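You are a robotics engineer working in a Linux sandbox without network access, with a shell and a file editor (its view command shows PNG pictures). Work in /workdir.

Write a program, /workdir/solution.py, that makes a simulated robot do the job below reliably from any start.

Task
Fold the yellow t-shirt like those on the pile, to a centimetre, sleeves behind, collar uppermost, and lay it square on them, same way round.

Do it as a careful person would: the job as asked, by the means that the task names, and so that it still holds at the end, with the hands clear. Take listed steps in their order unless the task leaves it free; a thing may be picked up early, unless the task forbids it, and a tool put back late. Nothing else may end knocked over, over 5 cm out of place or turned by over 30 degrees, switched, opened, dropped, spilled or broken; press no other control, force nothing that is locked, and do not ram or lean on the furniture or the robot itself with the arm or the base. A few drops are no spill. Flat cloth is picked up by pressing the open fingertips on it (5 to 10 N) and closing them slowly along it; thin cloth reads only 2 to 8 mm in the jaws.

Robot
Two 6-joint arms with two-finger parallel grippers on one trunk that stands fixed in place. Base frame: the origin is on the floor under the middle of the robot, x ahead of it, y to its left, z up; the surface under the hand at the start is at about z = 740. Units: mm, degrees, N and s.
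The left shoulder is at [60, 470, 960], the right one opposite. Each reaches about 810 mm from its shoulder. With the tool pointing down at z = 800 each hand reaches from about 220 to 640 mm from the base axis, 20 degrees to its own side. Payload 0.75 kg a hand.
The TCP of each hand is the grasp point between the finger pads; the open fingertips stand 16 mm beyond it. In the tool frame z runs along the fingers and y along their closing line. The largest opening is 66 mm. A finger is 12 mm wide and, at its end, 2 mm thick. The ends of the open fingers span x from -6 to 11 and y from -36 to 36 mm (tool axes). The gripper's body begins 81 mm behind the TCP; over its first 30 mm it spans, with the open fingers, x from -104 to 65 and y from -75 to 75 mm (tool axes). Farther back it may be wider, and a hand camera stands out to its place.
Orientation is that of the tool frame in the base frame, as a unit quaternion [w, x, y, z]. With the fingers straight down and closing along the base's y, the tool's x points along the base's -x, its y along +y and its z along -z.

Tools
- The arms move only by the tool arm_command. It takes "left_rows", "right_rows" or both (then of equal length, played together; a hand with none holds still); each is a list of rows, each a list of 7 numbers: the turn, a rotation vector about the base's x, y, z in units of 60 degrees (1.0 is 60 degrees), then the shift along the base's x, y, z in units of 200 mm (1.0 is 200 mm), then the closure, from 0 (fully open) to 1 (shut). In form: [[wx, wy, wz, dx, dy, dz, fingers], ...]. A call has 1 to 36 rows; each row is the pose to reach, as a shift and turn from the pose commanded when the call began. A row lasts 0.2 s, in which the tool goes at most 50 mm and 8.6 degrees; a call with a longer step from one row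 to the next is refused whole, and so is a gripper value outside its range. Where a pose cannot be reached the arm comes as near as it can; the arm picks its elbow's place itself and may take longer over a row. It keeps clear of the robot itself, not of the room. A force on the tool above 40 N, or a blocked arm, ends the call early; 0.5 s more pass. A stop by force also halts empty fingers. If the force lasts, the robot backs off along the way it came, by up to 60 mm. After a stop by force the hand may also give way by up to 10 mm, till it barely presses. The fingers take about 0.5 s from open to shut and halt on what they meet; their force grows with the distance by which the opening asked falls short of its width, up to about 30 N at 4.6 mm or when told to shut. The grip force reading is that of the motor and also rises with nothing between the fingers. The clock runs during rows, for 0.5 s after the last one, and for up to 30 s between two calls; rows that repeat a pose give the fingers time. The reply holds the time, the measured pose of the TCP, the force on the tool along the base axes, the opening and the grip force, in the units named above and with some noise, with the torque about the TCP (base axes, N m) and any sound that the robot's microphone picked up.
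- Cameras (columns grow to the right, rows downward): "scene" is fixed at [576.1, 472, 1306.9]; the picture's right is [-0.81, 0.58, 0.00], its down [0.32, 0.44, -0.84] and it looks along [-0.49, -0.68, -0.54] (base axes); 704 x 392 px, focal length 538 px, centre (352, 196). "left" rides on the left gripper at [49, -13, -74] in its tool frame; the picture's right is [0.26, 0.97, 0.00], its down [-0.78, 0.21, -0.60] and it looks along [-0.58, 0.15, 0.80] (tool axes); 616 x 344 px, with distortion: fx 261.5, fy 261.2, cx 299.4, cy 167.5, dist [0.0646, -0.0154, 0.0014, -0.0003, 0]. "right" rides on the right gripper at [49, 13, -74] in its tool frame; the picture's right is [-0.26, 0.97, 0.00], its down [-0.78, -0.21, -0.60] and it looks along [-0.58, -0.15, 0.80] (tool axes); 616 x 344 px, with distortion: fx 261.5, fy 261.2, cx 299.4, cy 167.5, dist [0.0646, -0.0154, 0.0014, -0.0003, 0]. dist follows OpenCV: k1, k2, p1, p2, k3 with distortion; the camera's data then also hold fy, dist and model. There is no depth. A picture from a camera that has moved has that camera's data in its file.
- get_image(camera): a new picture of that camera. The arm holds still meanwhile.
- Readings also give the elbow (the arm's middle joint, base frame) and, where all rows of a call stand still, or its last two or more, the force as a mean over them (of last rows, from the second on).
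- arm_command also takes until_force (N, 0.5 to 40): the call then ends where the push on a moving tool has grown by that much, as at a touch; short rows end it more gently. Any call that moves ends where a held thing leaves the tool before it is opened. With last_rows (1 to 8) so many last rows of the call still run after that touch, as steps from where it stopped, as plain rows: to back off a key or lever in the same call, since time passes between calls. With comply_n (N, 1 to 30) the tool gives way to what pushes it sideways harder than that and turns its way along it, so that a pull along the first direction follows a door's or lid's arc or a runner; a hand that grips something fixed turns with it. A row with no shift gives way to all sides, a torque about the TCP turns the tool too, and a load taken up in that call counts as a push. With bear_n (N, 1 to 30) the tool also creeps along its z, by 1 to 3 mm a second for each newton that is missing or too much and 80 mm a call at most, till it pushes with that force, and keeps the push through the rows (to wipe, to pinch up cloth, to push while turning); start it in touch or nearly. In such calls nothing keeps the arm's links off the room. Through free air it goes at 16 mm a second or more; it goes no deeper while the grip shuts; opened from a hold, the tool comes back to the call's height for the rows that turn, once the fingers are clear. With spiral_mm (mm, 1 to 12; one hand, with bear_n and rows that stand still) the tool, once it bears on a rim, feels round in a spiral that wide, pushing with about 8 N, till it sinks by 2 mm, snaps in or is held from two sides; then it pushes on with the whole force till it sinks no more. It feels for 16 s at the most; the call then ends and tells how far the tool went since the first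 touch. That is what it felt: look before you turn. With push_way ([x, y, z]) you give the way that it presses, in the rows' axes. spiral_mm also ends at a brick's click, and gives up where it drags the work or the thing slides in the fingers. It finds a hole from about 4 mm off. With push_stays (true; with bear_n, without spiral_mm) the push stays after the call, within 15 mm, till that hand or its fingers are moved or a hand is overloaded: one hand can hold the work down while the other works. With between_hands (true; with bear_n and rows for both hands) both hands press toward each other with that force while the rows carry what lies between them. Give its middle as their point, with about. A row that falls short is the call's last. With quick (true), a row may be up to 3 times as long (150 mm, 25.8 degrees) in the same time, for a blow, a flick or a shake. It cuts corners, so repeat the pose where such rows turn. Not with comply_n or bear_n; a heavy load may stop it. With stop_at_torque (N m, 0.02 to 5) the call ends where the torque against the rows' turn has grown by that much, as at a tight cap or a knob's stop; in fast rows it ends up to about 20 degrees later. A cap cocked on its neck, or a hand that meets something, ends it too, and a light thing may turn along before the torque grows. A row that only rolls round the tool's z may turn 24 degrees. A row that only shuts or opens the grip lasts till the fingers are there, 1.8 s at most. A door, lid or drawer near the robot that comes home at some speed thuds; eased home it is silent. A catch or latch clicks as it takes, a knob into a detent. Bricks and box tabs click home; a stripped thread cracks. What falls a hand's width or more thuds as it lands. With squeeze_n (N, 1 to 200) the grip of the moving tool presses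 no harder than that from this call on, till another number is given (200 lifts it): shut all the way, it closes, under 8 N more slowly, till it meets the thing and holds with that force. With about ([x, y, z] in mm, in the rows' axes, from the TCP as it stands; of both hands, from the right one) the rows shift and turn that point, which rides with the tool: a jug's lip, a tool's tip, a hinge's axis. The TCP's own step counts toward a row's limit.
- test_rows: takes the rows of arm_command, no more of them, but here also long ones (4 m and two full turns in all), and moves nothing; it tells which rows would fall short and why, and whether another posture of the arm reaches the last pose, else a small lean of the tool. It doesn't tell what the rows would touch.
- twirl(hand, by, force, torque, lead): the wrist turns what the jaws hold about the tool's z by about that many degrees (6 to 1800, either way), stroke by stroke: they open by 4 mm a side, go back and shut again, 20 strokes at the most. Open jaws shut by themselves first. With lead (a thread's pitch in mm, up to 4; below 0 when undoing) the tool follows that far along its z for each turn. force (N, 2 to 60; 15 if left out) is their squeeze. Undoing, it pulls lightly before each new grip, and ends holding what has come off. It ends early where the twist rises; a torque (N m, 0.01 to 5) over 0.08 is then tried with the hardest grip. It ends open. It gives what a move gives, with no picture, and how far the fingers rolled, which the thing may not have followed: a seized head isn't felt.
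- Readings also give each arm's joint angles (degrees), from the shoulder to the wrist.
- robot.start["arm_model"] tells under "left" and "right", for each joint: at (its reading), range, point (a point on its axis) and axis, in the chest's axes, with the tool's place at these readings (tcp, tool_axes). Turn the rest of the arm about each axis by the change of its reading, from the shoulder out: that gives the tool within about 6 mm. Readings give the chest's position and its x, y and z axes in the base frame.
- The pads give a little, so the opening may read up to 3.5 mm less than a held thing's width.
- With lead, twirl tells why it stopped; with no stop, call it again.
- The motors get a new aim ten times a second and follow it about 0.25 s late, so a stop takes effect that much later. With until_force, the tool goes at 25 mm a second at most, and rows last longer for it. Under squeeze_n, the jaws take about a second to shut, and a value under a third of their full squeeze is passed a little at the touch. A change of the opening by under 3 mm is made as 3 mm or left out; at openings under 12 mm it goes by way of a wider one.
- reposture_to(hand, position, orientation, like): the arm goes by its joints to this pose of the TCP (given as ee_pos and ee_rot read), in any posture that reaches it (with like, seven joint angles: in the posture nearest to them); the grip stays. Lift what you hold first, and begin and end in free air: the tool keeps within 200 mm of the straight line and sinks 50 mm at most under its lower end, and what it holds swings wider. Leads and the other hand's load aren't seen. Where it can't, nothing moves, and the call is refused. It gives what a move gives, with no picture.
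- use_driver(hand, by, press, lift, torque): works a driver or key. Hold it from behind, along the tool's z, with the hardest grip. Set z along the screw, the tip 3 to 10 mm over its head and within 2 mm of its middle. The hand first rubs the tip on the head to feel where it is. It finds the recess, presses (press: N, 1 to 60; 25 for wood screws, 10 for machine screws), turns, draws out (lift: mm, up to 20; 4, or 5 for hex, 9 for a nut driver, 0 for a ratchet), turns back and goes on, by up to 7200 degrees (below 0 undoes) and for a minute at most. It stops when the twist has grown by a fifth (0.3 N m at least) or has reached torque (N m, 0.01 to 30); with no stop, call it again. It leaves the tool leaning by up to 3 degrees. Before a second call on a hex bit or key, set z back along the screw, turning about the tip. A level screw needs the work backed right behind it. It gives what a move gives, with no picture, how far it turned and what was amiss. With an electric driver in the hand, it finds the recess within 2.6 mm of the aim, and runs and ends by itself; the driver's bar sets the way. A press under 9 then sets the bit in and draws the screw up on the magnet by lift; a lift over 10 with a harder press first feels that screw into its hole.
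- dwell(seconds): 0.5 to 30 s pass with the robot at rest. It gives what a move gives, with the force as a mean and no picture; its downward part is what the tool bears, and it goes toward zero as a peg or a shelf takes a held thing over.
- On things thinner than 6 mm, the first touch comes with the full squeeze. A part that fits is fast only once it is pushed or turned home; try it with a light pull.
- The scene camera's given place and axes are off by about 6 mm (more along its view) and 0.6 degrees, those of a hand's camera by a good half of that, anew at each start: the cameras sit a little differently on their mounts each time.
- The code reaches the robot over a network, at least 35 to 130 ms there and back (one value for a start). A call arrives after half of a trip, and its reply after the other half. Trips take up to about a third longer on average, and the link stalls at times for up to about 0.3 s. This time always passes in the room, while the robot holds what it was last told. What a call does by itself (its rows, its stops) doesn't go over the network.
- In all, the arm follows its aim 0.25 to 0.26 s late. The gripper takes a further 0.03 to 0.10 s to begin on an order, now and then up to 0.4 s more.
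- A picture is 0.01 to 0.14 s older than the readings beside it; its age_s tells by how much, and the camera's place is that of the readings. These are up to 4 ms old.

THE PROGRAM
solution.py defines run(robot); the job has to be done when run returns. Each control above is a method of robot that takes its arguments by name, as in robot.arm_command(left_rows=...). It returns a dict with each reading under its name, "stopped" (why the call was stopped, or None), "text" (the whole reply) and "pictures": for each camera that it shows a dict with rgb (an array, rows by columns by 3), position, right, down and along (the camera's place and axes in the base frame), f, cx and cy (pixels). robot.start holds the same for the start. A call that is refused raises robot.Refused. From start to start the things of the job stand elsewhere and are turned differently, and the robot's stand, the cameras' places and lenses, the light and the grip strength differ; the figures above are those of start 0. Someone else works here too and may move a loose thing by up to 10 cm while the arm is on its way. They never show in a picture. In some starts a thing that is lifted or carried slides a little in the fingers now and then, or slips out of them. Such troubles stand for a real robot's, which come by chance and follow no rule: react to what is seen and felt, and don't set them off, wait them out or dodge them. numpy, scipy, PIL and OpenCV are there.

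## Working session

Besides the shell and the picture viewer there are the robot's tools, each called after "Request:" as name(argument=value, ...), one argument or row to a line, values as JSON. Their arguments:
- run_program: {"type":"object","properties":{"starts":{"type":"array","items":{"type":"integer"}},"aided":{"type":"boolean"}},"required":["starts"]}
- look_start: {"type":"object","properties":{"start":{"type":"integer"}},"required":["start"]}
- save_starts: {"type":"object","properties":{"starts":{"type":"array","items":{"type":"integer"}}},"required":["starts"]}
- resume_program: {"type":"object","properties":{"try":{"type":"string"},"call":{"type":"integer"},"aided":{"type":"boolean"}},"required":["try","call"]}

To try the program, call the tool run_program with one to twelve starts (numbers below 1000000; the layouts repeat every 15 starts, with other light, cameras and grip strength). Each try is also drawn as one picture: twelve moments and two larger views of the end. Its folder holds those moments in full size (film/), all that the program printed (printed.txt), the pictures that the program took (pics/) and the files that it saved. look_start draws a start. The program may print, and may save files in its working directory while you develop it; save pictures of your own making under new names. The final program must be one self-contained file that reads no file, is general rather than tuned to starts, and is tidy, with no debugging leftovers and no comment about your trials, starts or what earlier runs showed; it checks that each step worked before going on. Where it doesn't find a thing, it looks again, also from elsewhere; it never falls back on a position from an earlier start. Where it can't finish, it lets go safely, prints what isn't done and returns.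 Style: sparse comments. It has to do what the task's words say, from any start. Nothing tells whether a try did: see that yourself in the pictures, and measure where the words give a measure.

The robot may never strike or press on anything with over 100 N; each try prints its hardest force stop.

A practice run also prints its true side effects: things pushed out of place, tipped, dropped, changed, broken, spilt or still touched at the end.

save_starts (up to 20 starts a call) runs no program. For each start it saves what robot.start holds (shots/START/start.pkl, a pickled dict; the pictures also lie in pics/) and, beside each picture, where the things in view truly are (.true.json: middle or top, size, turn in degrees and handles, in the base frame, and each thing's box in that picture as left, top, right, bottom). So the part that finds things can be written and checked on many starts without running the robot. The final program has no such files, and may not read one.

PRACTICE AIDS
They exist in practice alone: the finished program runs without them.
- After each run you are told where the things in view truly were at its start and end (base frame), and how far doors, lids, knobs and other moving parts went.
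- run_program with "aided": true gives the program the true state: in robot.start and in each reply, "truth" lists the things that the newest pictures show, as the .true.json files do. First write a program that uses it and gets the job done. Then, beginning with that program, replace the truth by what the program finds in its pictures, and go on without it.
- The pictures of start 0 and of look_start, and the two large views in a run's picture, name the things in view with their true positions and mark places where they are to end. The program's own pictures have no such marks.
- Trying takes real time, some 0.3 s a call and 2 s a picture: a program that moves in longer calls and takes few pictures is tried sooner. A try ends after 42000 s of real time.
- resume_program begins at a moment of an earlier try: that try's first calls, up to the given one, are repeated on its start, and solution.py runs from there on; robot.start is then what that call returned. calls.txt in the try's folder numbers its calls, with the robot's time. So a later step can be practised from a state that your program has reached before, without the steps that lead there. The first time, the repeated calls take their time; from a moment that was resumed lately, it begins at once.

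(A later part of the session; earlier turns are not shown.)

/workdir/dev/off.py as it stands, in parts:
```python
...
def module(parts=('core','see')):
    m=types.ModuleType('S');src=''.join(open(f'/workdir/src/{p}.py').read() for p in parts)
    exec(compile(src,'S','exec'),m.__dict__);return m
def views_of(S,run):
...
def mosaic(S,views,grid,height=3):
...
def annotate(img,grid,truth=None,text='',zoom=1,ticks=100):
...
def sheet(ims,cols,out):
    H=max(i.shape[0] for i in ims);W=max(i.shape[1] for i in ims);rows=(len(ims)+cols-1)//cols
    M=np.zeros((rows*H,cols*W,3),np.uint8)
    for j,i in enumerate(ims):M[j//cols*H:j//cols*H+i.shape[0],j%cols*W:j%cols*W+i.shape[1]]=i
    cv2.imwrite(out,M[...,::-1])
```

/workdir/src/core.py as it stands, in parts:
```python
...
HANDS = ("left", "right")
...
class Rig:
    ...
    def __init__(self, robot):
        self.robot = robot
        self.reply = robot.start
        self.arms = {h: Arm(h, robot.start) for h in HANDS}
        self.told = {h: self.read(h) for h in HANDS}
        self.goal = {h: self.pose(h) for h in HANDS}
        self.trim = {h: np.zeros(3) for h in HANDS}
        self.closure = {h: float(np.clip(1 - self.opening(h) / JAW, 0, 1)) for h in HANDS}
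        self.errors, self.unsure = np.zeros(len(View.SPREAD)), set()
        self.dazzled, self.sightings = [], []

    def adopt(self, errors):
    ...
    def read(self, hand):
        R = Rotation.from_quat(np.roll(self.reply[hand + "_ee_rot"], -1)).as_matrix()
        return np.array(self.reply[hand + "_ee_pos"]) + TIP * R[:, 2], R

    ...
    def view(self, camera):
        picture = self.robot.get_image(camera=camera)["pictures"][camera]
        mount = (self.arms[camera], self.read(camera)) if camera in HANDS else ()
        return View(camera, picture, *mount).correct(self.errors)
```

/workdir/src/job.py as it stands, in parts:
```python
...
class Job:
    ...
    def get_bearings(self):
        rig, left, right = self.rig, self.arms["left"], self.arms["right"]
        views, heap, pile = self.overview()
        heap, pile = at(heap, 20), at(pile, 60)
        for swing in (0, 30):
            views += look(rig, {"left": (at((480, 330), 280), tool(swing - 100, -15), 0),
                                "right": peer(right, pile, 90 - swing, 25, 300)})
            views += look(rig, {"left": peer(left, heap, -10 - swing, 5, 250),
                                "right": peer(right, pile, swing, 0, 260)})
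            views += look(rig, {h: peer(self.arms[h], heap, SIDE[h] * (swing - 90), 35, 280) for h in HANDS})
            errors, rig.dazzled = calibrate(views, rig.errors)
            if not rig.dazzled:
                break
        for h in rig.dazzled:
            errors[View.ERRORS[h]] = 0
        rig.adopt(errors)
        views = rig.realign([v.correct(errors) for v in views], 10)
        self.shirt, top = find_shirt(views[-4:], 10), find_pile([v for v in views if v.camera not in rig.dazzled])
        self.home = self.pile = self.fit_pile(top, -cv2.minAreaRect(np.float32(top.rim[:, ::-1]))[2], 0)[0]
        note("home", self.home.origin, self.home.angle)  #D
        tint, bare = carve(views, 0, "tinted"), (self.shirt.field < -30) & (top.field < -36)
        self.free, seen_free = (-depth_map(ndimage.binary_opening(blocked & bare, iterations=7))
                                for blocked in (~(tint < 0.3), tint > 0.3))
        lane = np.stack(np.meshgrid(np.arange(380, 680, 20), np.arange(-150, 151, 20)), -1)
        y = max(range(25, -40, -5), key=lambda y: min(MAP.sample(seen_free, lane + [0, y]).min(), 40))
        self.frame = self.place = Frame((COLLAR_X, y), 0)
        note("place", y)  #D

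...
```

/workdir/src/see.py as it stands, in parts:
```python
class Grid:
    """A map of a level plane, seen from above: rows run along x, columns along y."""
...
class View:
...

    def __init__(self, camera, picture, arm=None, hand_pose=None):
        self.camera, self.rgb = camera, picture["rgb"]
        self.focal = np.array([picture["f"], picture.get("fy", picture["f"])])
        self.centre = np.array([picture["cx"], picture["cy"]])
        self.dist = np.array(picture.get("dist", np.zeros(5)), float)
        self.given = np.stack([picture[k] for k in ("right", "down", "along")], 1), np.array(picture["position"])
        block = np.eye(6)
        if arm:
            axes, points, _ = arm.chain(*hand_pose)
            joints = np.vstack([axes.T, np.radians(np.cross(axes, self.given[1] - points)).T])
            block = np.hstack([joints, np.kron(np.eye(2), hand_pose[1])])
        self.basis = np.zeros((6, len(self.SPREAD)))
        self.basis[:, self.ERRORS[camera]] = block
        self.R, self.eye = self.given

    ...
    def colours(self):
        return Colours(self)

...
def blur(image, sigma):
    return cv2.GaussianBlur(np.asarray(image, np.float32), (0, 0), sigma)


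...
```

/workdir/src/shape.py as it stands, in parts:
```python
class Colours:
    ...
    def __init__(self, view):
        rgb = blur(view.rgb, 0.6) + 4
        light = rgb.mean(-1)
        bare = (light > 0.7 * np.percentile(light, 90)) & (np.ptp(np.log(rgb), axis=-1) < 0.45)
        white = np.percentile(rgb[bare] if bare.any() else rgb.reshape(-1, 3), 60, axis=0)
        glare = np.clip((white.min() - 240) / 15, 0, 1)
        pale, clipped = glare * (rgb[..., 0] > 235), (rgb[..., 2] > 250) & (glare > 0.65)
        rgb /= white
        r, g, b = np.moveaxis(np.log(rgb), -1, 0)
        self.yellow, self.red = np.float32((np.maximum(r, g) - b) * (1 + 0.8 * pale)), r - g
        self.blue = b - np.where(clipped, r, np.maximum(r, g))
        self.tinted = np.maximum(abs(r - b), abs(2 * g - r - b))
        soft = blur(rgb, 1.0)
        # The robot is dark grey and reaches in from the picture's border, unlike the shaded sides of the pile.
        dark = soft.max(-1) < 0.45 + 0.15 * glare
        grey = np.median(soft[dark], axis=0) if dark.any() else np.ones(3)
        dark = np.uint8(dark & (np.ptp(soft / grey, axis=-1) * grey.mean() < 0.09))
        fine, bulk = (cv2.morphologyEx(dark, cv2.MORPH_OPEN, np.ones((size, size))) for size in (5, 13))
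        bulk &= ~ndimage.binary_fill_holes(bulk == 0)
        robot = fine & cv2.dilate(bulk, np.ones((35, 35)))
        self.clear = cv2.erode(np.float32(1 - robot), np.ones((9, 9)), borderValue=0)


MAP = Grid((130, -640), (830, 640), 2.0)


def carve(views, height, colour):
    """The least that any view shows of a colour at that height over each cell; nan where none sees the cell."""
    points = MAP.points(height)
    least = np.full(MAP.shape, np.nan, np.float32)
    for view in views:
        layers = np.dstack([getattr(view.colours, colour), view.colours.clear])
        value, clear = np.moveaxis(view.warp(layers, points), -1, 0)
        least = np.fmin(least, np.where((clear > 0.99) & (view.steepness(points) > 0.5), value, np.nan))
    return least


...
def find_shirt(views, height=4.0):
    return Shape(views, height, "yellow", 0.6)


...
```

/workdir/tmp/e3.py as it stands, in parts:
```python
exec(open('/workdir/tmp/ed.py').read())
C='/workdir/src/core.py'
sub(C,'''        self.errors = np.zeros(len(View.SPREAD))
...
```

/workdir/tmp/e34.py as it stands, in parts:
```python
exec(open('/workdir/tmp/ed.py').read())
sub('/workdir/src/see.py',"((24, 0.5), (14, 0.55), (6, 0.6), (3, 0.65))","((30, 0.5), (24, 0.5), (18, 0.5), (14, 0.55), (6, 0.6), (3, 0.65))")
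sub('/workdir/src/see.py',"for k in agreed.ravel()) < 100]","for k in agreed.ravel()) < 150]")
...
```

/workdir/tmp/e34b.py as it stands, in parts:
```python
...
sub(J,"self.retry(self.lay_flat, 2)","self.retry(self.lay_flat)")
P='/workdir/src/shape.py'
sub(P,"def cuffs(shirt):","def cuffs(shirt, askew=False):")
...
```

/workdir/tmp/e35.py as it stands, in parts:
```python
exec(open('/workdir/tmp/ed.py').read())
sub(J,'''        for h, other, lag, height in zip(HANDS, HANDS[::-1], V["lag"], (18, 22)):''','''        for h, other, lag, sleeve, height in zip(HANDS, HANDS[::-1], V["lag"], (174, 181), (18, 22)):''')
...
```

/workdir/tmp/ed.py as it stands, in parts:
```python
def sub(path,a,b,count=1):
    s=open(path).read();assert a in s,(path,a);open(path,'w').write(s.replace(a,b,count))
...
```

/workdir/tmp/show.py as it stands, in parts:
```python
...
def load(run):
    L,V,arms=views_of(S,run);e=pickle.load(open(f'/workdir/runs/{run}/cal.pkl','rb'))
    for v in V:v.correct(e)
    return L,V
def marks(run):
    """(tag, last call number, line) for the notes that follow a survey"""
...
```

```bash
cd /workdir; sed -n 260,510p src/job.py; cat src/dbg.py src/var.py
```

```text
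            grips[h] = Grip(self.arms[h], E((u, s * w)), E.angle + 180 + 15 * s, 36, 10)
            ends[h] = E((2 * crease - u - 35, s * (w + 6))), E.angle + 180, grips[h].R
        pinch(self.rig, grips)
        self.rig.follow({h: arc(g.spot, g.R, ends[h][0], g.R, 45, 22) for h, g in grips.items()}, 35)
        let_go(self.rig, ends, 12, 0.3)
        self.look_at_shirt()

    def comb(self, E, hand, height):
        """Strokes a shoulder over toward the robot while the other hand holds the hem down."""
        rig, s, other = self.rig, SIDE[hand], HANDS[hand == "left"]
        arm, holder, back = self.arms[hand], self.arms[other], -E.axes[0]
        hold = min((E((-30, s * w)) for w in range(50, -70, -5)),
                   key=lambda xy: max(np.linalg.norm(xy - holder.shoulder[:2]), 712))
        start, end = E((-218, s * 48)), E((max(-400, 252 - E((0, s * 48))[0]), s * 48))
        aloof, R0, R = (upright(arm, at(xy, 5), E.angle + 90 - 30 * s, lean, 8)
                        for xy, lean in ((start, 16), (start, 6), (end, -4)))
        Q = holder.reachable(at(hold, 0), tool(E.angle + 75 * s, 28), 14)
        travel(rig, {other: (at(hold, 110), Q, 1), hand: (at(start + [0, 180 * s], 200), aloof, 0)})
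        rig.follow({other: [(at(hold, z),) for z in (40, 10, -3, -3)]})
        rig.follow({hand: [(at(start + along * back, z),) for along, z in ((-12, 100), (-12, 30), (20, 30))]}, 30)
        rig.take_up_error([hand])
        rig.trim[hand][2] = np.clip(TABLE + 30 - rig.tip(hand)[2], -30, 30)
        rig.follow({hand: [(at(start - 10 * back, 30),), (at(start, height), R0), (at(end, height), R),
                           (at(end + 8 * back, 50),), (at(end, 130),)]}, 22)
        rig.forget_error()
        rig.follow({other: [(at(hold, 40),), (at(hold - [0, 60 * s], 150),)],
                    hand: [(None,), (at(end + [20, 140 * s], 200),)]})

    def smooth_shoulders(self):
        lines = np.arange(30, 131, 10)
        for height, allowed in ((5, 6), (3, 13), (1, 22)):
            E = self.body()
            short = {h: np.mean(LENGTH - np.interp(lines, *SHOULDER) - self.shirt.edge(E, s * lines, (-1, 0)))
                     for h, s in SIDE.items()}
            note("short", height, np.round([*short.values()]))  #D
            if max(short.values()) < allowed:
                break
            for h in HANDS:
                if short[h] >= allowed:
                    self.comb(E, h, height)
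            self.look_at_shirt()
        self.check_flat()

    def check_flat(self):
        E = self.body()
        F, gap = self.shirt.fit(FLAT, Frame(E((-LENGTH, 0)), E.angle))
        note("flat", F.origin.round(), round(F.angle, 1), round(gap, 1))  #D
        if gap > 11:
            raise Trouble("the shirt doesn't lie flat")
        self.frame = F
        note("hemwidth", sum(self.half_widths(340).values()))  #D

    def lay_flat(self):
        self.retry(self.spread)
        self.clear_room()
        self.retry(self.draw_out)
        self.retry(self.turn_sleeves)
        self.retry(self.smooth_shoulders, 2)
        off = np.abs(self.place.local(self.frame.origin)).max()
        if off > 24 or abs(self.frame.angle) > 5 or sum(self.half_widths(340).values()) < 268:
            self.retry(self.draw)
            self.check_flat()

    # Folding

    def half_widths(self, rows):
        return {h: self.shirt.edge(self.frame, rows, (0, s)) for h, s in SIDE.items()}

    def fold_in(self, hand, start, end, gap, height):
        """Pinches a side at start and lays it over to end; both are along and out from the middle line, and a slant."""
        rig, F, s = self.rig, self.frame, SIDE[hand]
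        grip = Grip(self.arms[hand], F((start[0], s * start[1])), F.angle - s * (90 + start[2]), gap + self.deeper)
        goal = F((end[0], s * end[1]))
        R = upright(self.arms[hand], at(goal, 20), F.angle - s * (90 - end[2]))
        reach = start[1] - end[1]
        rise = max(0.38 * reach - 20, min(0.7 * reach, 33))
        pinch(rig, {hand: grip})
        rig.follow({hand: arc(grip.spot, grip.R, goal, R, rise, height + 4)}, 35)
        let_go(rig, {hand: (goal, F.angle - 90 * s, R)}, height, 0.5)
        self.look_at_shirt(height=6)
        note("widths", *self.half_widths([45, 100, 160, 220, 290, 345]).values())  #D

    def cuff(self, hand):
        """The pinch in the middle of a cuff: along and out from the middle line, and its slant."""
        rim = self.frame.local(self.shirt.rim) * [1, SIDE[hand]]
        rim = rim[(rim[:, 0] > 40) & (rim[:, 0] < 240)]
        corner = rim[rim[:, 1].argmax()]
        ring = rim[abs(np.linalg.norm(rim - corner, axis=1) - 52) < 3] - corner
        along = unit(ring[np.argmax(ring @ [1, 0.3])])
        spot = corner + 40 * along + (20 + self.deeper) * np.array([along[1], -along[0]])
        return *spot, np.clip(-bearing(along) - 15, 5, 50)

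    def fold_sleeves(self):
        """Folds the sleeves onto the back; the second one makes up for where the first one's crease came to lie."""
        rows = np.arange(70, 200, 4)
        for h, other, lag, sleeve, height in zip(HANDS, HANDS[::-1], (8, 5), (174, 181), (18, 22)):
            widths, crease = self.half_widths(rows), CREASE
            if widths[h].max() > 125:
                if widths[other].max() < 125:
                    crease += np.clip(CREASE + 1.5 - widths[other].mean(), -5, 5)
                u, w, slant = self.cuff(h)
                end = np.clip(u - lag, 100, 128), 2 * crease - sleeve - 1.3 * np.clip(w - 180, -12, 10), 20
                note("sleeve", np.round([u, w, slant]), round(end[1]))  #D
                self.fold_in(h, (u, w, slant), end, 38, height)
                if self.half_widths(rows)[h].max() > 125:
                    raise Trouble("a sleeve still sticks out")

    def fold_hem(self):
        """Folds the lower sides in where they flare out wider than the upper ones."""
        rows = np.arange(300, 356, 5)
        for allowed in (10, 16, 22):
            self.centre_frame(220)
            widths = self.half_widths(rows)
            h, other = sorted(HANDS, key=lambda hand: -widths[hand].max())
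            flare = widths[h].max()
            excess = np.max(widths[h] + np.minimum(widths[other], CREASE + 10)) - 2 * CREASE - 1
            note("flares", *(w.max() for w in widths.values()), excess)  #D
            if excess < allowed and flare < 102:
                break
            u = min(self.shirt.edge(self.frame, SIDE[h] * (flare - 25), (1, 0)), LENGTH - 15) - 38
            w = self.half_widths(u)[h] - 21 - self.deeper
            goal = max(w - max(excess * (1 + excess / 150), 16), 24)
            note("tuck", h, round(u), round(w), round(goal))  #D
            self.fold_in(h, (u, w, 0), (u + 3 + 0.5 * max(flare - 110, 0), goal, 0), 41, 14)
        self.centre_frame(320)
        if max(widths.max() for widths in self.half_widths(np.arange(50, 341, 10)).values()) > 108:
            raise Trouble("the sides aren't folded in")

    def centre_frame(self, row):
        """Sets the frame from the middle of the collar to the middle of the folded shirt at that row."""
        F, widths = self.frame, self.half_widths([row - 20, row, row + 15])
        collar = -np.mean([self.shirt.edge(F, s * np.arange(20, 56, 3), (-1, 0)).max() for s in (1, -1)])
        neck = self.shirt.fit(COLLAR, Frame(F((collar, 0)), F.angle))[0].origin
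        self.frame = Frame(neck, bearing(F((row, np.mean(widths["left"] - widths["right"]) / 2)) - neck))
        note("centre", F.local(self.frame.origin).round(), round(self.frame.angle - F.angle, 1))  #D

    def fold_half(self):
        """Draws the shirt taut by its shoulders and lays them over onto the hem."""
        rig, F, shirt, grips, ends, paths = self.rig, self.frame, self.shirt, {}, {}, {}
        deep = 22 + self.deeper
        spans = {h: edge - deep for h, edge in self.half_widths(60).items()}
        w = np.mean([*spans.values()])
        rows = {h: 24 - shirt.edge(F, s * spans[h], (-1, 0)) for h, s in SIDE.items()}
        first = min(rows.values())
        pull = np.clip(F((MIRROR - first, 0))[0] - 610, 10, F((first, 0))[0] - 238)
        note("half", rows, spans, pull)  #D
        for h, s in SIDE.items():
            arm, u = self.arms[h], rows[h]
            grips[h] = Grip(arm, F((u, s * spans[h])), F.angle - 45 * s, deep + 22, 14, 3)
            back, end = F((u - pull, s * spans[h])), F((MIRROR - u - pull, s * w - 7))
            ends[h] = end, F.angle + 45 * s, upright(arm, at(end, 22), F.angle + 45 * s, 20)
            paths[h] = [(at(back, 28),), *arc(back, grips[h].R, end, ends[h][2], 100, 32)]
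        pinch(rig, grips)
        if V["film"]: paths = film(rig, paths, F)  #D
        rig.follow(paths, 35)
        let_go(rig, ends, 22, 0.7)
        self.look_at_packet()
        _, length, width = self.packet()
        if abs(length - 2 * HALF[0]) > 40 or abs(width - 2 * HALF[1]) > 40:
            raise Trouble(f"the folded shirt measures {length:.0f} by {width:.0f} mm")

    def look_at_packet(self):
        self.look_at_shirt(280, 260, 12)

    def packet(self, angle=None):
        """The folded shirt's middle and heading, its length and its width."""
        shirt = self.shirt
        G = shirt.fit(FOLDED, Frame(shirt.middle, self.frame.angle if angle is None else angle))[0]
        left, right = (shirt.edge(G, [-55, -30, 0, 30, 55], (0, s)) for s in (1, -1))
        near, far = (shirt.edge(G, [-48, -24, 0, 24, 48], (s, 0)) for s in (-1, 1))
        near, far = (np.mean([edge[:2].max(), edge[3:].max()]) for edge in (near, far))
        note("packet", G.origin.round(), round(G.angle), round(self.frame.angle), "L %.0f W %.0f" % (near + far, left.mean() + right.mean()), *(shirt.edge(G, [-48, 0, 48], (s, 0)) for s in (-1, 1)), left, right)  #D
        left, right = left.mean(), right.mean()
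        return Frame(G(((far - near) / 2, (left - right) / 2)), G.angle), near + far, left + right

    def stack(self):
        """Draws the folded shirt by the corners of its fold onto the pile."""
        rig, (G, length, _) = self.rig, self.packet()
        pile, deep, grips, ends, paths = self.pile, 24 + self.deeper, {}, {}, {}
        far = min(range(120, 69, -10), key=lambda ahead: max(
            np.linalg.norm(pile((ahead, 66)) - self.arms["left"].shoulder[:2]), 762))
        high = max(105, 150 + G.local(pile((far, 0)))[0] - length / 2)
        note("high", round(high), far, G.local(pile((120, 0))).round())  #D
        for h, s in SIDE.items():
            w, lean = s * 64, 30 if h == "left" else 10
            u = deep - self.shirt.edge(G, w, (-1, 0))
            grips[h] = Grip(self.arms[h], G((u, w)), G.angle, deep + 18, lean, 3)
            R, wide, last = tool(pile.angle - 90 * s, lean), w + s * 3, u - 12
            ends[h] = pile((last, wide)), pile.angle + 180, R
            more = 22 if h == "left" else 6
            way = ((far + 10, 130, high - PILE_TOP), (far, 0, high - PILE_TOP + 15), (0.8 * far, 0, 90 + more),
                   (0.4 * far, 0, 107 + more), (0, 0, 98 + 0.6 * more), (last + 25, 0, 66), (last + 4, 0, 24))
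            paths[h] = [(at(G((u + 10, w)), 70),), (at(G((u + 35, w)), 105),),
                        *((at(pile((ahead, wide + aside)), PILE_TOP + up), R) for ahead, aside, up in way)]
        pinch(rig, grips)
        if V["film"] > 1: paths = film(rig, paths, pile)  #D
        rig.follow(paths, 30)
        let_go(rig, ends, PILE_TOP + 16, 0.3)
        self.stacked = True

    def check_stack(self):
        for views in self.pile_views(self.pile.origin):
            self.shirt = find_shirt(views, STACK_TOP)
            if self.shirt.in_view > 0.95:
                break
        # The shirt underneath shows beyond the fold if it has been dragged along.
        beneath = ndimage.binary_opening(carve(views, PILE_TOP - 6, "blue") > 0.15) & (self.shirt.field > -50)
        dragged = HALF[0] + self.pile.local(MAP.xy[beneath])[:, 0].min(initial=-HALF[0])
        pile = self.pile = Frame(self.pile((dragged, 0)), self.pile.angle)
        G, length, width = self.packet(pile.angle)
        self.outline, off = pile.local(self.shirt.rim[::4]), np.linalg.norm(G.origin - pile.origin)
        note("STACK", pile.local(G.origin).round(), round(length), round(width), pile.origin.round(), round(pile.angle, 1), self.shirt.print_area()); SPY.show(); SPY.pile(); SPY.stack(self.shirt.rim)  #D
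        print(f"The shirt on the pile measures {length:.0f} by {width:.0f} mm; it is {off:.0f} mm off the pile's "
              f"middle and turned by {abs(G.angle - pile.angle):.0f} degrees.")
        if np.abs([length, width] - 2 * HALF).max() > 10.5:
            raise Trouble("it isn't within a centimetre of the others' size")
        if off > 15 or abs(G.angle - pile.angle) > 6:
            raise Trouble("it doesn't lie square on the pile")

    def do(self):
        self.get_bearings()
        self.clear_room()
        self.retry(self.lay_flat)
        self.retry(self.fold_sleeves)
        self.retry(self.fold_hem)
        self.retry(self.fold_half, 2)
        self.fetch_pile()
        self.follow_pile()
        self.look_at_packet()
        self.retry(self.stack)
        self.check_stack()


def run(robot):
    robot = spy_on(robot)  #D
    job = Job(robot)
    SPY.rig = job.rig  #D
    if V["resume"]: resume(job)  #D
    for step in (job.do, job.release, job.return_pile, lambda: travel(job.rig, {})):
        try:
            step()
        except (Trouble, robot.Refused, ValueError) as why:
            print(f"Not done: {why}")
        except Exception: import traceback; print(traceback.format_exc()[-600:])  #D
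    SPY.save()  #D


import time, pickle, os

def note(*a):
    with open("notes.txt", "a") as f: print(*a, file=f)

class Spy:
    """Development wrapper: logs every call."""
    def __init__(s, robot):
        s.r = robot; s.start = robot.start; s.Refused = robot.Refused
        s.log = [dict(robot.start, tag="start")]; s.n = 0; s.rig = None; s.t0 = time.time()
    def __getattr__(s, name):
        def call(**kw):
            t = time.time(); rep = getattr(s.r, name)(**kw); s.n += 1
            d = dict(rep, tag=name, args=kw, n=s.n)
            d["pictures"] = {k: dict(p, rgb=cv2.imencode(".jpg", p["rgb"], [1, 96])[1]) for k, p in rep["pictures"].items()}
            s.log.append(d)
            if name == "arm_command":
                hs = [h for h in HANDS if h + "_rows" in kw]; line = ""
                for h in hs:
                    R = Rotation.from_quat(np.roll(rep[h + "_ee_rot"], -1)).as_matrix()
                    tip = np.array(rep[h + "_ee_pos"]) + TIP * R[:, 2]
                    line += " | %s %s F%s o%.1f" % (h[0], np.round(tip).astype(int), np.round(rep[h + "_contact_force"]).astype(int), rep[h + "_opening"])
                note("[%d] t=%.1f r=%.0f rows=%d%s" % (s.n, rep["t"], time.time() - t, len(kw[hs[0] + "_rows"]), line))
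                if rep["stopped"]: note("   STOPPED " + rep["stopped"])
                for l in rep["text"].split("\n"):
                    if l and not (l.startswith(("left_", "right_", "chest", "t:")) or "joints allow" in l or "stops so far" in l or l == rep["stopped"]): note("   !! " + l)
            return rep
        return call
    def show(s):
        for d in s.log[::-1][:4]:
            for t in d.get("truth") or []:
                if "yellow" in t["name"]:
                    return note("   truth " + str({k: (np.array(v).astype(int).tolist() if k != "lies_open" else v) for k, v in t.items() if k in ("own_corners", "neck", "top_z", "lies_open", "corners")}))
    def pile(s):
        T = sorted([t for t in s.log[-1].get("truth") or [] if "folded" in t["name"]], key=lambda t: -t["centre"][2])
        if T: note("   pile", [(*map(int, t["centre"][:2]), int(wrap(t["yaw"] + 90))) for t in T])
    def stack(s, rim):
        T = [t for d in s.log[-4:] for t in d.get("truth") or []]
        P = sorted([t for t in T if "folded" in t["name"]], key=lambda t: -t["centre"][2]); Y = [t for t in T if "yellow" in t["name"]]
        if P and Y:
            F = Frame(P[0]["centre"][:2], P[0]["yaw"] + 90); y = Y[-1]
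            f = lambda k: F.local(np.array(y[k])[..., :2]).round().astype(int).tolist()
            note("TRUE slab z", int(P[0]["centre"][2]), "corners", f("corners"), "own", f("own_corners"), "neck", f("neck"), "top", int(y["top_z"]))
            r = F.local(rim); note("BOX u", r[:, 0].min().round(), r[:, 0].max().round(), "w", r[:, 1].min().round(), r[:, 1].max().round(), "slab2", F.local(P[1]["centre"][:2]).round() if len(P) > 1 else "")
    def save(s):
        pickle.dump(s.log, open("log.pkl", "wb")); pickle.dump(s.rig.errors, open("cal.pkl", "wb"))

def which():
    return int(re.search(r"start(\d+)", os.getcwd()).group(1))

def spy_on(robot):
    global SPY
    SPY = Spy(robot)
    V.update(VARIANTS.get(which(), {})); note(VARIANTS.get(which(), {}))
    return SPY

def film(rig, paths, F):
    for i in range(-1, len(paths["left"]) - 1):
        if i >= 0: rig.follow({h: p[i:i + 1] for h, p in paths.items()}, 28)
        rig.view("scene")
        for t in SPY.log[-1].get("truth") or []:
            if "yellow" in t["name"]:
                note("FILM", [(*F.local(rig.tip(h)[:2]).round(), round(rig.tip(h)[2] - TABLE)) for h in HANDS], F.local(np.array(t["own_corners"])[:, :2]).round().astype(int).tolist(), F.local(t["neck"][:2]).round(), int(t["neck"][2] - TABLE))
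        SPY.pile()
    return {h: p[-1:] for h, p in paths.items()}

def resume(job):
    run, steps = V["resume"]; rig = job.rig
    rig.adopt(pickle.load(open(f"/workdir/runs/{run}/cal.pkl", "rb")))
    job.free = np.float32(np.minimum(MAP.xy[..., 0] - 195, 200))
    job.frame = job.place = Frame(*V["frame"]); job.home = job.pile = Frame(*V["pile"])
    def do():
        job.look_at_pile(job.pile); job.home = job.pile
        if not steps.startswith("look"): job.look_at_shirt(height=6)
        for s in steps.split():
            if s == "look": job.look_at_packet()
            elif s in ("fold_corners", "fold_sleeves", "fold_hem", "fold_half", "stack"): job.retry(getattr(job, s))
            else: getattr(job, s)()
    job.do = do; job.return_pile = lambda: None


V = dict(resume=None, film=0)
VARIANTS = {}
```

```bash
cd /workdir; ls -t tmp | head -20; cat tmp/ed.py; cat tmp/$(ls -t tmp | grep '\.py$' | head -1); cat tmp/show.py; cat tmp/w.sh
```

```text
reg5.py
a.png
flatq.py
topv.py
cal.pkl
log.pkl
notes.txt
blue.py
rel.py
pv.py
reg4.py
remeas.json
remeas.py
tuck.py
exact.json
exact.py
dev035.py
pilecmp.py
bump.py
reg3.py

def sub(path,a,b,count=1):
    s=open(path).read();assert a in s,(path,a);open(path,'w').write(s.replace(a,b,count))
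def between(path,a,b,new):
    s=open(path).read();i=s.index(a);j=s.index(b,i) if b else len(s);open(path,'w').write(s[:i]+new+s[j:])
J='/workdir/src/job.py'
import glob,re,sys,json,numpy as np
num=lambda l:[float(x) for x in re.findall(r'-?\d+\.?\d*',re.sub(r'float64','',l))]
M=json.load(open('tmp/remeas.json'));R=[]
np.set_printoptions(suppress=True,linewidth=170)
for d in sorted(sum((glob.glob(f'runs/{r}_*') for r in sys.argv[1:]),[])):
    N=open(d+'/notes.txt').read().split('\n');st=[l for l in N if l.startswith('STACK')]
    if not st or d[-3:] in('130','201','203','183'):continue
    W=M[d[5:]]['W']+4 if d[5:] in M else num(st[0])[3]
    sl=[num(l) for l in N if l.startswith('sleeve')];w=[np.array(num(l)).reshape(2,6) for l in N if l.startswith('widths')]
    up=w[-1][:,1:3].mean(1).sum();hem=w[-1][:,4:6].mean(1).sum()
    R.append(dict(W=W,L=num(st[0])[2],wl=sl[0][1]-181,wr=sl[1][1]-179,sl=sl[0][2]-16,sr=sl[1][2]-22,el=sl[0][3]+21,er=sl[1][3]+22,cl=w[0][0,1:3].mean()-78,cr=w[1][1,1:3].mean()-78,sum=w[1][:,1:3].mean(1).sum()-156,up=up-156,over=max(hem-up,0),hem=hem-150,mid=w[-1][:,3].sum()-156,top=w[-1][:,0].sum()-156,ur=sl[1][0]-123,
      gap=[num(l) for l in N if l.startswith('flat')][-1][3]-3.5,hw=[num(l)[0] for l in N if l.startswith('hemwidth')][-1]-278 if any(l.startswith('hemwidth') for l in N) else 0))
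def reg(y,f):
    f=f.split();X=np.array([[1]+[r[k] for k in f] for r in R]);Y=np.array([r[y] for r in R]);b=np.linalg.lstsq(X,Y,rcond=None)[0];s=np.sqrt(((X@b-Y)**2).sum()/(len(R)-len(b)));se=s*np.sqrt(np.diag(np.linalg.inv(X.T@X)))
    print(y,'= %.1f'%b[0],*['%+.2f(%.2f)%s'%(x,e,k) for x,e,k in zip(b[1:],se[1:],f)],'sd %.1f -> %.1f'%(Y.std(),s))
print(len(R))
for y,f in(('cl','wl el'),('cl','wl el sl'),('cr','wr er'),('cr','wr er sr cl'),('sum','wr er cl'),('sum','wr er cl sr ur'),('sum','wl el wr er'),('W','up over'),('W','up over er'),('W','up over er wr el wl'),('W','up over er gap hw'),('W','up over er mid top hem'),('W','er wr cl over'),('W','er wr el wl over')):reg(y,f)
import sys,re,os;sys.path.insert(0,'/workdir/dev')
from off import *
S=module(('core','see','shape'))
def load(run):
    L,V,arms=views_of(S,run);e=pickle.load(open(f'/workdir/runs/{run}/cal.pkl','rb'))
    for v in V:v.correct(e)
    return L,V
def marks(run):
    """(tag, last call number, line) for the notes that follow a survey"""
    out=[];n=0
    for l in open(f'/workdir/runs/{run}/notes.txt'):
        m=re.match(r'\[(\d+)\] t=',l)
        if m:n=int(m.group(1))
        elif re.match(r'hem |widths|packet|STACK|flat|cuffs',l):
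            t=l.split()[0]
            if out and out[-1][1]==n:
                if t in('STACK','flat'):out[-1]=(t,n,l)
            else:out.append((t,n,l))
    return out
if __name__=='__main__':
    # show.py cols res tags run...   tags: comma list, with [i] selection e.g. hem,flat,widths-1,packet0,STACK
    ims=[];cols=int(sys.argv[1]);res=float(sys.argv[2])
    for run in sys.argv[4:]:
        L,V=load(run);M=marks(run)
        for spec in sys.argv[3].split(','):
            tag,i=re.match(r'([A-Za-z]+)(-?\d*)',spec).groups();sel=[m for m in M if m[0]==tag]
            if i:sel=sel[int(i):][:1] or [None]
            for m in sel:
                if m is None:ims.append(np.zeros((9,9,3),np.uint8));continue
                t,n,l=m;W=[v for v in V if n-3<=v.n<=n+2 and v.camera!='scene'];h=8
                g={'widths':((230,-235),(670,235)) if os.environ.get('WIDE') else ((230,-135),(670,165)),'packet':((400,-140),(680,160))}.get(t,((220,-250),(700,250)));g=((220,-240),(440,250)) if os.environ.get('TOP') else g;g=g2=S.Grid(*g,res);tr=W[-1].truth
                if t=='packet':h=22
                if t=='STACK':
                    v=[float(x) for x in re.findall(r'-?\d+\.?\d*',l)];F=S.Frame(v[4:6],v[6]);h=80
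                    g=S.Grid((-140,-150),(140,150),res);g2=S.Grid((-140,-150),(140,150),res);g2.xy=F(g.xy);tr=None
                im,px=annotate(mosaic(S,W,g2,h),g,tr,f'{run[9:]} {n}')
                if t=='STACK':cv2.rectangle(im,px([99.5,90]),px([-99.5,-90]),(255,0,0))
                ims.append(im)
    sheet(ims,cols,'/workdir/tmp/a.png')
cd /workdir; for d in runs/$1_*; do echo ${d#*start} $(head -1 $d/notes.txt | tr -d "'{}:,") $(grep -E '^(sleeve|widths|packet|STACK)' $d/notes.txt | sed -E 's/\.[0-9]*//g; s/  +/ /g; s/\[ /[/g; s/ \]/]/g; s/^widths \[([^]]*)\] \[([^]]*)\]/(\1|\2)/; s/sleeve/s/; s/^packet .* L ([0-9]+) W ([0-9]+).*/P\1x\2/; s/^STACK \[[^]]*\] ([0-9]+) ([0-9]+).*/S\1x\2/' | uniq | tr '\n' ' '); done | sed -E 's/\(([0-9 ]+)\|[0-9 ]+\) s/(\1) s/; s/ P[0-9x]+ S/ S/'
```

```bash
cd /workdir; cat dev/off.py; cat tmp/dry.py | head -60
```

```text
# offline helpers
import sys,pickle,types,time,os
import numpy as np
def module(parts=('core','see')):
    m=types.ModuleType('S');src=''.join(open(f'/workdir/src/{p}.py').read() for p in parts)
    exec(compile(src,'S','exec'),m.__dict__);return m
def views_of(S,run):
    L=pickle.load(open(f'/workdir/runs/{run}/log.pkl','rb'));V=[]
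    arms={h:S.Arm(h,L[0]) for h in S.HANDS}
    for n,d in enumerate(L):
        if 'left_ee_pos' in d:last=d
        for k,p in d['pictures'].items():
            if p['rgb'].ndim<3:p=dict(p,rgb=cv2.imdecode(p['rgb'],1))
            if k=='scene':v=S.View(k,p)
            else:
                R=S.Rotation.from_quat(np.roll(last[k+'_ee_rot'],-1)).as_matrix()
                v=S.View(k,p,arms[k],(np.array(last[k+'_ee_pos'])+16*R[:,2],R))
            v.n=n;v.truth=d.get('truth');v.last=last;V.append(v)
    return L,V,arms
def shirt(truth):
    for t in truth or []:
        if 'yellow' in t['name']:return t
import cv2
def mosaic(S,views,grid,height=3):
    P=grid.points(height);acc=0;W=0
    for v in views:
        rgb=v.rgb.astype(np.float32);b=cv2.GaussianBlur(rgb,(0,0),1)
        ref=np.percentile(b.mean(-1),85)
        dark=(b.max(-1)<0.5*ref)&(b.max(-1)-b.min(-1)<0.12*ref)
        ok=cv2.erode(np.float32(~dark),np.ones((7,7)),borderValue=0)
        ok=cv2.GaussianBlur(ok,(0,0),2)*ok
        d=np.linalg.norm(P-v.eye,axis=-1)
        w=v.warp(ok,P)*v.steepness(P)**8*(v.focal[0]/d)**4
        acc=acc+v.warp(rgb*190/ref,P)*w[...,None];W=W+w
    return np.clip(acc/(W[...,None]+1e-12),0,255).astype(np.uint8)
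def annotate(img,grid,truth=None,text='',zoom=1,ticks=100):
    im=cv2.resize(np.ascontiguousarray(img[::-1,::-1]),None,fx=zoom,fy=zoom,interpolation=cv2.INTER_CUBIC)
    px=lambda p:tuple(int(round(a)) for a in ((np.array(grid.shape)-0.5-grid.cells(p[:2]))*zoom)[::-1])
    for x in range(-1000,1000,ticks):
        cv2.putText(im,str(x),(0,px([x,0])[1]+4),0,0.33,(255,255,255));cv2.putText(im,str(x),(px([0,x])[0]-10,im.shape[0]-3),0,0.33,(255,255,255))
        for y in range(-1000,1000,ticks):cv2.drawMarker(im,px([x,y]),(0,0,0),cv2.MARKER_CROSS,5)
    t=shirt(truth)
    if t and 'own_corners' in t:
        for p in t['own_corners']:cv2.circle(im,px(p),3,(255,0,0),1)
        if 'neck' in t:cv2.circle(im,px(t['neck']),3,(0,0,255),1)
    cv2.putText(im,text,(30,14),0,0.5,(255,0,0))
    return im,px
def sheet(ims,cols,out):
    H=max(i.shape[0] for i in ims);W=max(i.shape[1] for i in ims);rows=(len(ims)+cols-1)//cols
    M=np.zeros((rows*H,cols*W,3),np.uint8)
    for j,i in enumerate(ims):M[j//cols*H:j//cols*H+i.shape[0],j%cols*W:j%cols*W+i.shape[1]]=i
    cv2.imwrite(out,M[...,::-1])
import sys,os,pickle,inspect,numpy as np;sys.path[:0]=['/workdir','/workdir/dev']
P=pickle.load(open('/workdir/tmp/piles.pkl','rb'))
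import solution as S
from mock import Mock
os.chdir('/workdir/tmp')
CENTRES={0:(336,7),1:(391,152),2:(317,79),3:(419,7),4:(433,-40),5:(381,-4),6:(433,173),7:(352,-69),8:(403,-7),9:(350,28),10:(425,-96),11:(390,34),12:(314,-13),13:(367,-86),14:(343,-44)}
BASKETS={0:(565,305),1:(625,430),2:(560,440),3:(550,290),4:(610,250),5:(555,320),6:(645,440),7:(570,270),8:(550,320),9:(575,385),10:(575,190),11:(610,250),12:(550,310),13:(585,270),14:(600,255)}
EDGE={1:225,5:215,6:262,10:240};END={1:-510,2:-490,6:-520,9:-540}
S.calibrate=lambda v,e:(e,[])
sym=lambda h:np.vstack([np.array(h,float),np.array(h,float)[::-1]*[1,-1]])
heap=np.array([(8,112),(-68,80),(-62,55),(-125,-30),(-20,-100),(0,-118),(40,-98),(78,-80),(52,60)],float)
flat=sym([(12,0),(0,47),(40,115),(95,222),(165,187),(162,144),(385,144),(385,0)]);strip=sym([(12,0),(0,47),(20,76),(385,76),(385,0)])
flare=sym([(12,0),(0,47),(25,78),(220,80),(385,104),(385,0)]);flop=sym([(135,0),(130,210),(160,220),(200,144),(385,144),(385,0)]);unflop=sym([(95,0),(80,210),(165,187),(162,144),(385,144),(385,0)])
folded=sym([(90,0),(94,47),(79,73),(62,86),(-70,80),(-89,69),(-95,0)])
W={};cut=flat.copy();cut[6:10:3,1]*=0.55
def carve(views,h,c):
    if c=='yellow':return np.float32(S.MAP.draw(W['pile'](folded) if W['shirt'] is None else W['shirt']))
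    if c=='blue':return np.float32(S.MAP.draw(W['pile'](folded)))
    x,y=np.moveaxis(S.MAP.xy,-1,0);b=BASKETS[W['lay']]
    if c=='tinted':return np.float32((x>b[0])&(y>b[1])|(x<EDGE.get(W['lay'],195))|(y<END.get(W['lay'],-600)))
    return np.zeros(S.MAP.shape,np.float32)
S.carve=carve
pinch0,push0,travel0=S.pinch,S.push,S.travel
def pinch(rig,grips,*a):
    pinch0(rig,grips,*a);st=inspect.stack();names=[f.function for f in st];job=st[1].frame.f_locals['self'];F=job.place
    if 'spread' in names:W['shirt']=F(flop-[80,0])
    elif 'draw_out' in names:W['shirt']=F(flop+[20,0])
    elif 'turn_sleeves' in names:W['shirt']=F(unflop)
    elif 'fold_corners' in names:W['shirt']=F(np.vstack([cut[:8],flat[8:]]) if 'left' in grips else cut)
    elif 'fold_sleeves' in names:W['shirt']=F(np.vstack([flare[:6],flat[8:]]) if 'left' in grips else flare)
    elif 'fold_hem' in names:W['shirt']=F(np.vstack([strip[:5],flare[6:]]) if 'left' in grips else strip)
    elif 'fold_half' in names:W['shirt']=F(folded*[1.0,1]+[285,0])
    elif 'stack' in names:W['shirt']=None
def travel(rig,g):
    st=inspect.stack()
    if st[1].function=='comb':W['shirt']=st[1].frame.f_locals['self'].place(flat)
    travel0(rig,g)
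def push(rig,h,a,b,f):
    push0(rig,h,a,b,f);p=complex(*W['pile'].origin);t=W['pile'].angle;side=round((f-t)/90)*90;half=90 if side%180 else 99.5
    for u in np.linspace(0,1,40):
        l=(a+u*(b-a)-p)/S.spin(t+side);pen=max(l.real+half,0);o=l.imag+3;ah=pen/(1+(o/60)**2);p+=ah*S.spin(t+side);t-=np.degrees(o*ah/60**2)
    W['pile']=S.Frame((p.real,p.imag),t);print(' %s:%s(%d,%d,%d)'%(inspect.stack()[2].function[:5],h[0],p.real,p.imag,t),end='')
S.pinch,S.push,S.travel=pinch,push,travel
for k in map(int,sys.argv[1:]):
    print('==',k,P[k%15]);open('notes.txt','w');lay=W['lay']=k%15;S.which=lambda:k
    W['pile']=S.Frame(P[lay][:2],P[lay][2]);W['shirt']=S.Frame(CENTRES[lay],20)(heap+[15,0])
    m=Mock(lay,S);S.VARIANTS.clear();S.run(m);print(' t=%d'%m.st['t'])
```

```bash
cd /workdir; cat > tmp/e1.py <<'E'
exec(open('/workdir/tmp/ed.py').read())
S='/workdir/src/shape.py';C='/workdir/src/core.py';E='/workdir/src/see.py'
sub(S,'''        soft = blur(rgb, 1.0)
''','''        soft = blur(rgb, 1.0)
        self.dim = soft.max(-1) < 0.62 + 0.15 * glare
''')
sub(S,'''

MAP = Grid(''','''

def past_fingers(views):
    """The pixels that a hand's open fingers leave free. The fingers are dim in all its views, even when sunlit."""
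    dim = np.uint8(np.all([view.colours.dim for view in views], axis=0))
    return cv2.erode(np.float32(1 - cv2.morphologyEx(dim, cv2.MORPH_OPEN, np.ones((5, 5)))), np.ones((7, 7)))


MAP = Grid(''')
sub(S,"colour), view.colours.clear])","colour), view.colours.clear * view.unhidden])")
sub(E,"def __init__(self, camera, picture, arm=None, hand_pose=None):\n        self.camera, self.rgb = camera, picture[\"rgb\"]",
      "def __init__(self, camera, picture, arm=None, hand_pose=None, unhidden=1.0):\n        self.camera, self.rgb, self.unhidden = camera, picture[\"rgb\"], unhidden")
sub(C,"self.dazzled, self.sightings = [], []","self.dazzled, self.sightings = [], []\n        self.unhidden = {h: 1.0 for h in HANDS}")
sub(C,"(self.arms[camera], self.read(camera)) if","(self.arms[camera], self.read(camera), self.unhidden[camera]) if")
sub(J,'''        for h in rig.dazzled:
            errors''','''        rig.unhidden = {h: past_fingers([v for v in views if v.camera == h]) for h in HANDS}
        for h in rig.dazzled:
            errors''')
E
python tmp/e1.py
cat > tmp/fm.py <<'E'
import sys,glob;sys.path.insert(0,'/workdir/dev')
from off import *
S=module(('core','see','shape'))
ims=[]
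for d in sorted(sum((glob.glob(f'/workdir/runs/{r}_*') for r in sys.argv[1:]),[])):
    run=os.path.basename(d);L,V,arms=views_of(S,run);o=[]
    for h in S.HANDS:
        W=[v for v in V if v.camera==h and v.n>0]
        u=S.past_fingers(W[:4]);o.append(round(1-u.mean(),3))
        im=W[8].rgb.copy();im[cv2.morphologyEx(u,cv2.MORPH_GRADIENT,np.ones((3,3)))>0]=(0,255,255);ims.append(cv2.resize(im,None,fx=.33,fy=.33,interpolation=cv2.INTER_AREA))
    print(run[-3:],*o,end=' | ')
sheet(ims,8,'/workdir/tmp/a.png')
E
python tmp/fm.py 036 037
```

```text
186 0.325 0.337 | 187 0.332 0.341 | 188 0.316 0.328 | 189 0.326 0.326 | 190 0.313 0.324 | 191 0.324 0.334 | 192 0.325 0.331 | 193 0.313 0.337 | 194 0.321 0.333 | 195 0.336 0.328 | 196 0.317 0.331 | 197 0.322 0.324 | 198 0.333 0.314 | 199 0.314 0.32 | 200 0.321 0.346 | 201 0.316 0.33 | 202 0.331 0.323 | 203 0.318 0.325 | 204 0.328 0.347 | 205 0.322 0.334 | 206 0.326 0.326 | 207 0.332 0.339 | 208 0.343 0.36 | 209 0.328 0.331 | 
```

View /workdir/tmp/a.png

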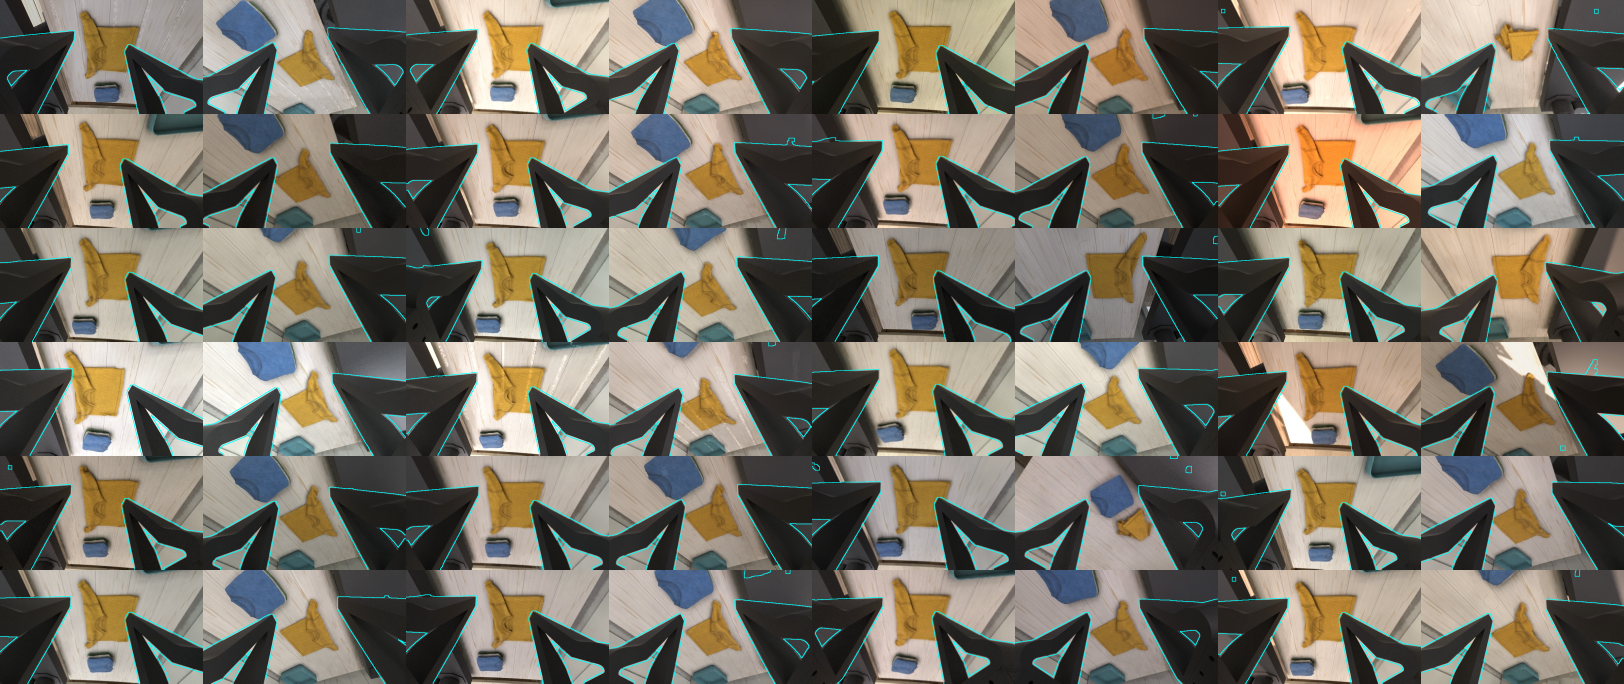

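```bash
cd /workdir; cat tmp/flatq.py; python tmp/flatq.py 035 036 037; grep -lE 'lay_flat:' runs/03[2-7]_*/printed.txt | head -20
```

```text
import glob,re,sys,json,numpy as np
num=lambda l:[float(x) for x in re.findall(r'-?\d+\.?\d*',re.sub(r'float64','',l))]
M=json.load(open('tmp/remeas.json'));R=[]
for d in sorted(sum((glob.glob(f'runs/{r}_*') for r in sys.argv[1:]),[])):
    N=open(d+'/notes.txt').read().split('\n');st=[l for l in N if l.startswith('STACK')]
    if not st:continue
    W=M[d[5:]]['W']+4 if d[5:] in M else num(st[0])[3]
    fl=[num(l) for l in N if l.startswith('flat')];hw=[num(l)[0] for l in N if l.startswith('hemwidth')];sh=[num(l) for l in N if l.startswith('short')];sl=[num(l) for l in N if l.startswith('sleeve')]
    w=[np.array(num(l)).reshape(2,6) for l in N if l.startswith('widths')]
    R.append((fl[-1][3],f"{d[14:]} gap {fl[-1][3]} n{len(fl)} hw {hw[-1] if hw else 0:.0f} short {int(sh[-1][0])} {int(sh[-1][1])},{int(sh[-1][2])} w {sl[0][1]:.0f},{sl[1][1]:.0f} end {sl[0][3]:.0f},{sl[1][3]:.0f} crease {w[0][0,1:3].mean():.0f},{w[1][1,1:3].mean():.0f} sum {w[1][:,1:3].mean(1).sum():.0f} W {W:.0f}"))
for r in sorted(R):print(r[1])
188 gap 1.7 n1 hw 288 short 1 4,3 w 183,175 end -23,-18 crease 80,80 sum 156 W 175
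191 gap 1.9 n2 hw 280 short 3 1,1 w 184,176 end -23,-18 crease 78,81 sum 158 W 184
178 gap 2.0 n1 hw 282 short 3 4,2 w 182,175 end -25,-22 crease 76,78 sum 154 W 171
205 gap 2.3 n2 hw 280 short 3 2,3 w 183,177 end -21,-14 crease 76,78 sum 156 W 169
195 gap 2.4 n2 hw 276 short 3 3,0 w 173,187 end -9,-40 crease 82,75 sum 157 W 176
196 gap 2.4 n1 hw 282 short 3 9,3 w 178,184 end -15,-32 crease 81,78 sum 157 W 172
202 gap 2.5 n2 hw 286 short 3 8,2 w 185,178 end -24,-17 crease 76,84 sum 162 W 179
198 gap 2.6 n1 hw 276 short 3 7,1 w 184,176 end -23,-20 crease 80,77 sum 158 W 183
208 gap 2.7 n1 hw 284 short 3 1,-2 w 182,169 end -20,-7 crease 78,86 sum 164 W 183
177 gap 2.8 n2 hw 284 short 1 -4,3 w 181,181 end -25,-35 crease 80,76 sum 149 W 161
176 gap 2.9 n2 hw 282 short 3 12,2 w 184,182 end -29,-25 crease 73,83 sum 156 W 175
184 gap 3.0 n1 hw 275 short 3 4,8 w 182,177 end -25,-29 crease 78,72 sum 149 W 175
197 gap 3.0 n2 hw 282 short 1 7,9 w 182,183 end -21,-23 crease 76,78 sum 150 W 162
186 gap 3.1 n2 hw 276 short 1 10,3 w 183,181 end -22,-26 crease 79,78 sum 157 W 187
189 gap 3.1 n2 hw 282 short 1 11,4 w 185,173 end -24,-22 crease 82,75 sum 155 W 170
200 gap 3.1 n2 hw 280 short 1 11,3 w 184,171 end -23,-9 crease 78,82 sum 160 W 180
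174 gap 3.4 n1 hw 268 short 1 4,9 w 179,184 end -22,-40 crease 80,74 sum 153 W 179
199 gap 3.4 n1 hw 286 short 3 5,3 w 179,182 end -17,-26 crease 79,82 sum 158 W 179
207 gap 3.4 n1 hw 276 short 1 13,5 w 179,184 end -16,-39 crease 84,67 sum 155 W 179
190 gap 3.5 n2 hw 280 short 3 9,5 w 181,182 end -19,-27 crease 79,75 sum 154 W 168
194 gap 3.6 n2 hw 278 short 3 -1,4 w 181,178 end -20,-25 crease 80,76 sum 157 W 180
180 gap 3.7 n1 hw 272 short 3 10,5 w 181,172 end -24,-10 crease 72,76 sum 149 W 192
181 gap 3.7 n1 hw 280 short 3 11,7 w 175,180 end -16,-35 crease 80,70 sum 146 W 170
192 gap 3.7 n2 hw 282 short 3 3,6 w 180,188 end -18,-36 crease 79,75 sum 152 W 166
182 gap 3.8 n1 hw 282 short 3 11,6 w 183,173 end -27,-16 crease 74,80 sum 153 W 181
175 gap 4.1 n2 hw 280 short 1 12,5 w 187,184 end -32,-25 crease 70,73 sum 150 W 173
187 gap 4.5 n2 hw 276 short 1 1,9 w 178,184 end -15,-26 crease 77,83 sum 157 W 183
204 gap 4.5 n1 hw 274 short 3 12,4 w 179,179 end -17,-18 crease 76,78 sum 154 W 190
185 gap 4.6 n2 hw 278 short 1 8,9 w 179,184 end -22,-35 crease 77,72 sum 154 W 178
206 gap 4.7 n2 hw 281 short 3 7,5 w 185,179 end -25,-17 crease 76,82 sum 156 W 185
179 gap 5.2 n1 hw 270 short 3 13,8 w 177,177 end -20,-20 crease 73,75 sum 153 W 172
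209 gap 5.3 n2 hw 272 short 3 0,1 w 185,176 end -24,-21 crease 80,81 sum 157 W 177
193 gap 5.6 n2 hw 282 short 1 12,5 w 187,175 end -27,-18 crease 79,76 sum 152 W 169
201 gap 6.3 n2 hw 278 short 1 13,5 w 182,149 end -21,1 crease 74,74 sum 148 W 194
183 gap 6.7 n1 hw 274 short 1 15,12 w 169,183 end -9,-39 crease 80,66 sum 148 W 161
203 gap 7.8 n2 hw 262 short 1 9,17 w 185,172 end -24,-4 crease 73,87 sum 160 W 207
runs/033_start155/printed.txt
runs/033_start156/printed.txt
runs/033_start161/printed.txt
```

```bash
cd /workdir; cat > tmp/t201.py <<'E'
import sys;sys.path[:0]=['/workdir/dev','/workdir/tmp']
from show import *
ims=[]
for run in sys.argv[1:]:
    L,V=load(run);M=marks(run)
    U={h:S.past_fingers([v for v in V if v.camera==h and v.n>0][:4]) for h in S.HANDS}
    t,n,l=[m for m in M if m[0]=='widths'][0]
    W=[v for v in V if n-3<=v.n<=n+2 and v.camera!='scene']
    for use in (0,1):
        for v in W:v.unhidden=U[v.camera] if use else 1.0
        sh=S.find_shirt(W,6);g=S.Grid((220,-260),(700,260),1.2)
        im,px=annotate(mosaic(S,W,g,6),g,None,f'{run} {use}')
        cv2.polylines(im,[np.array([px(p) for p in sh.rim])],True,(255,0,0));ims.append(im)
sheet(ims,4,'/workdir/tmp/a.png')
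E
python tmp/t201.py 037_start201 037_start203
```

```text
(no output)
```

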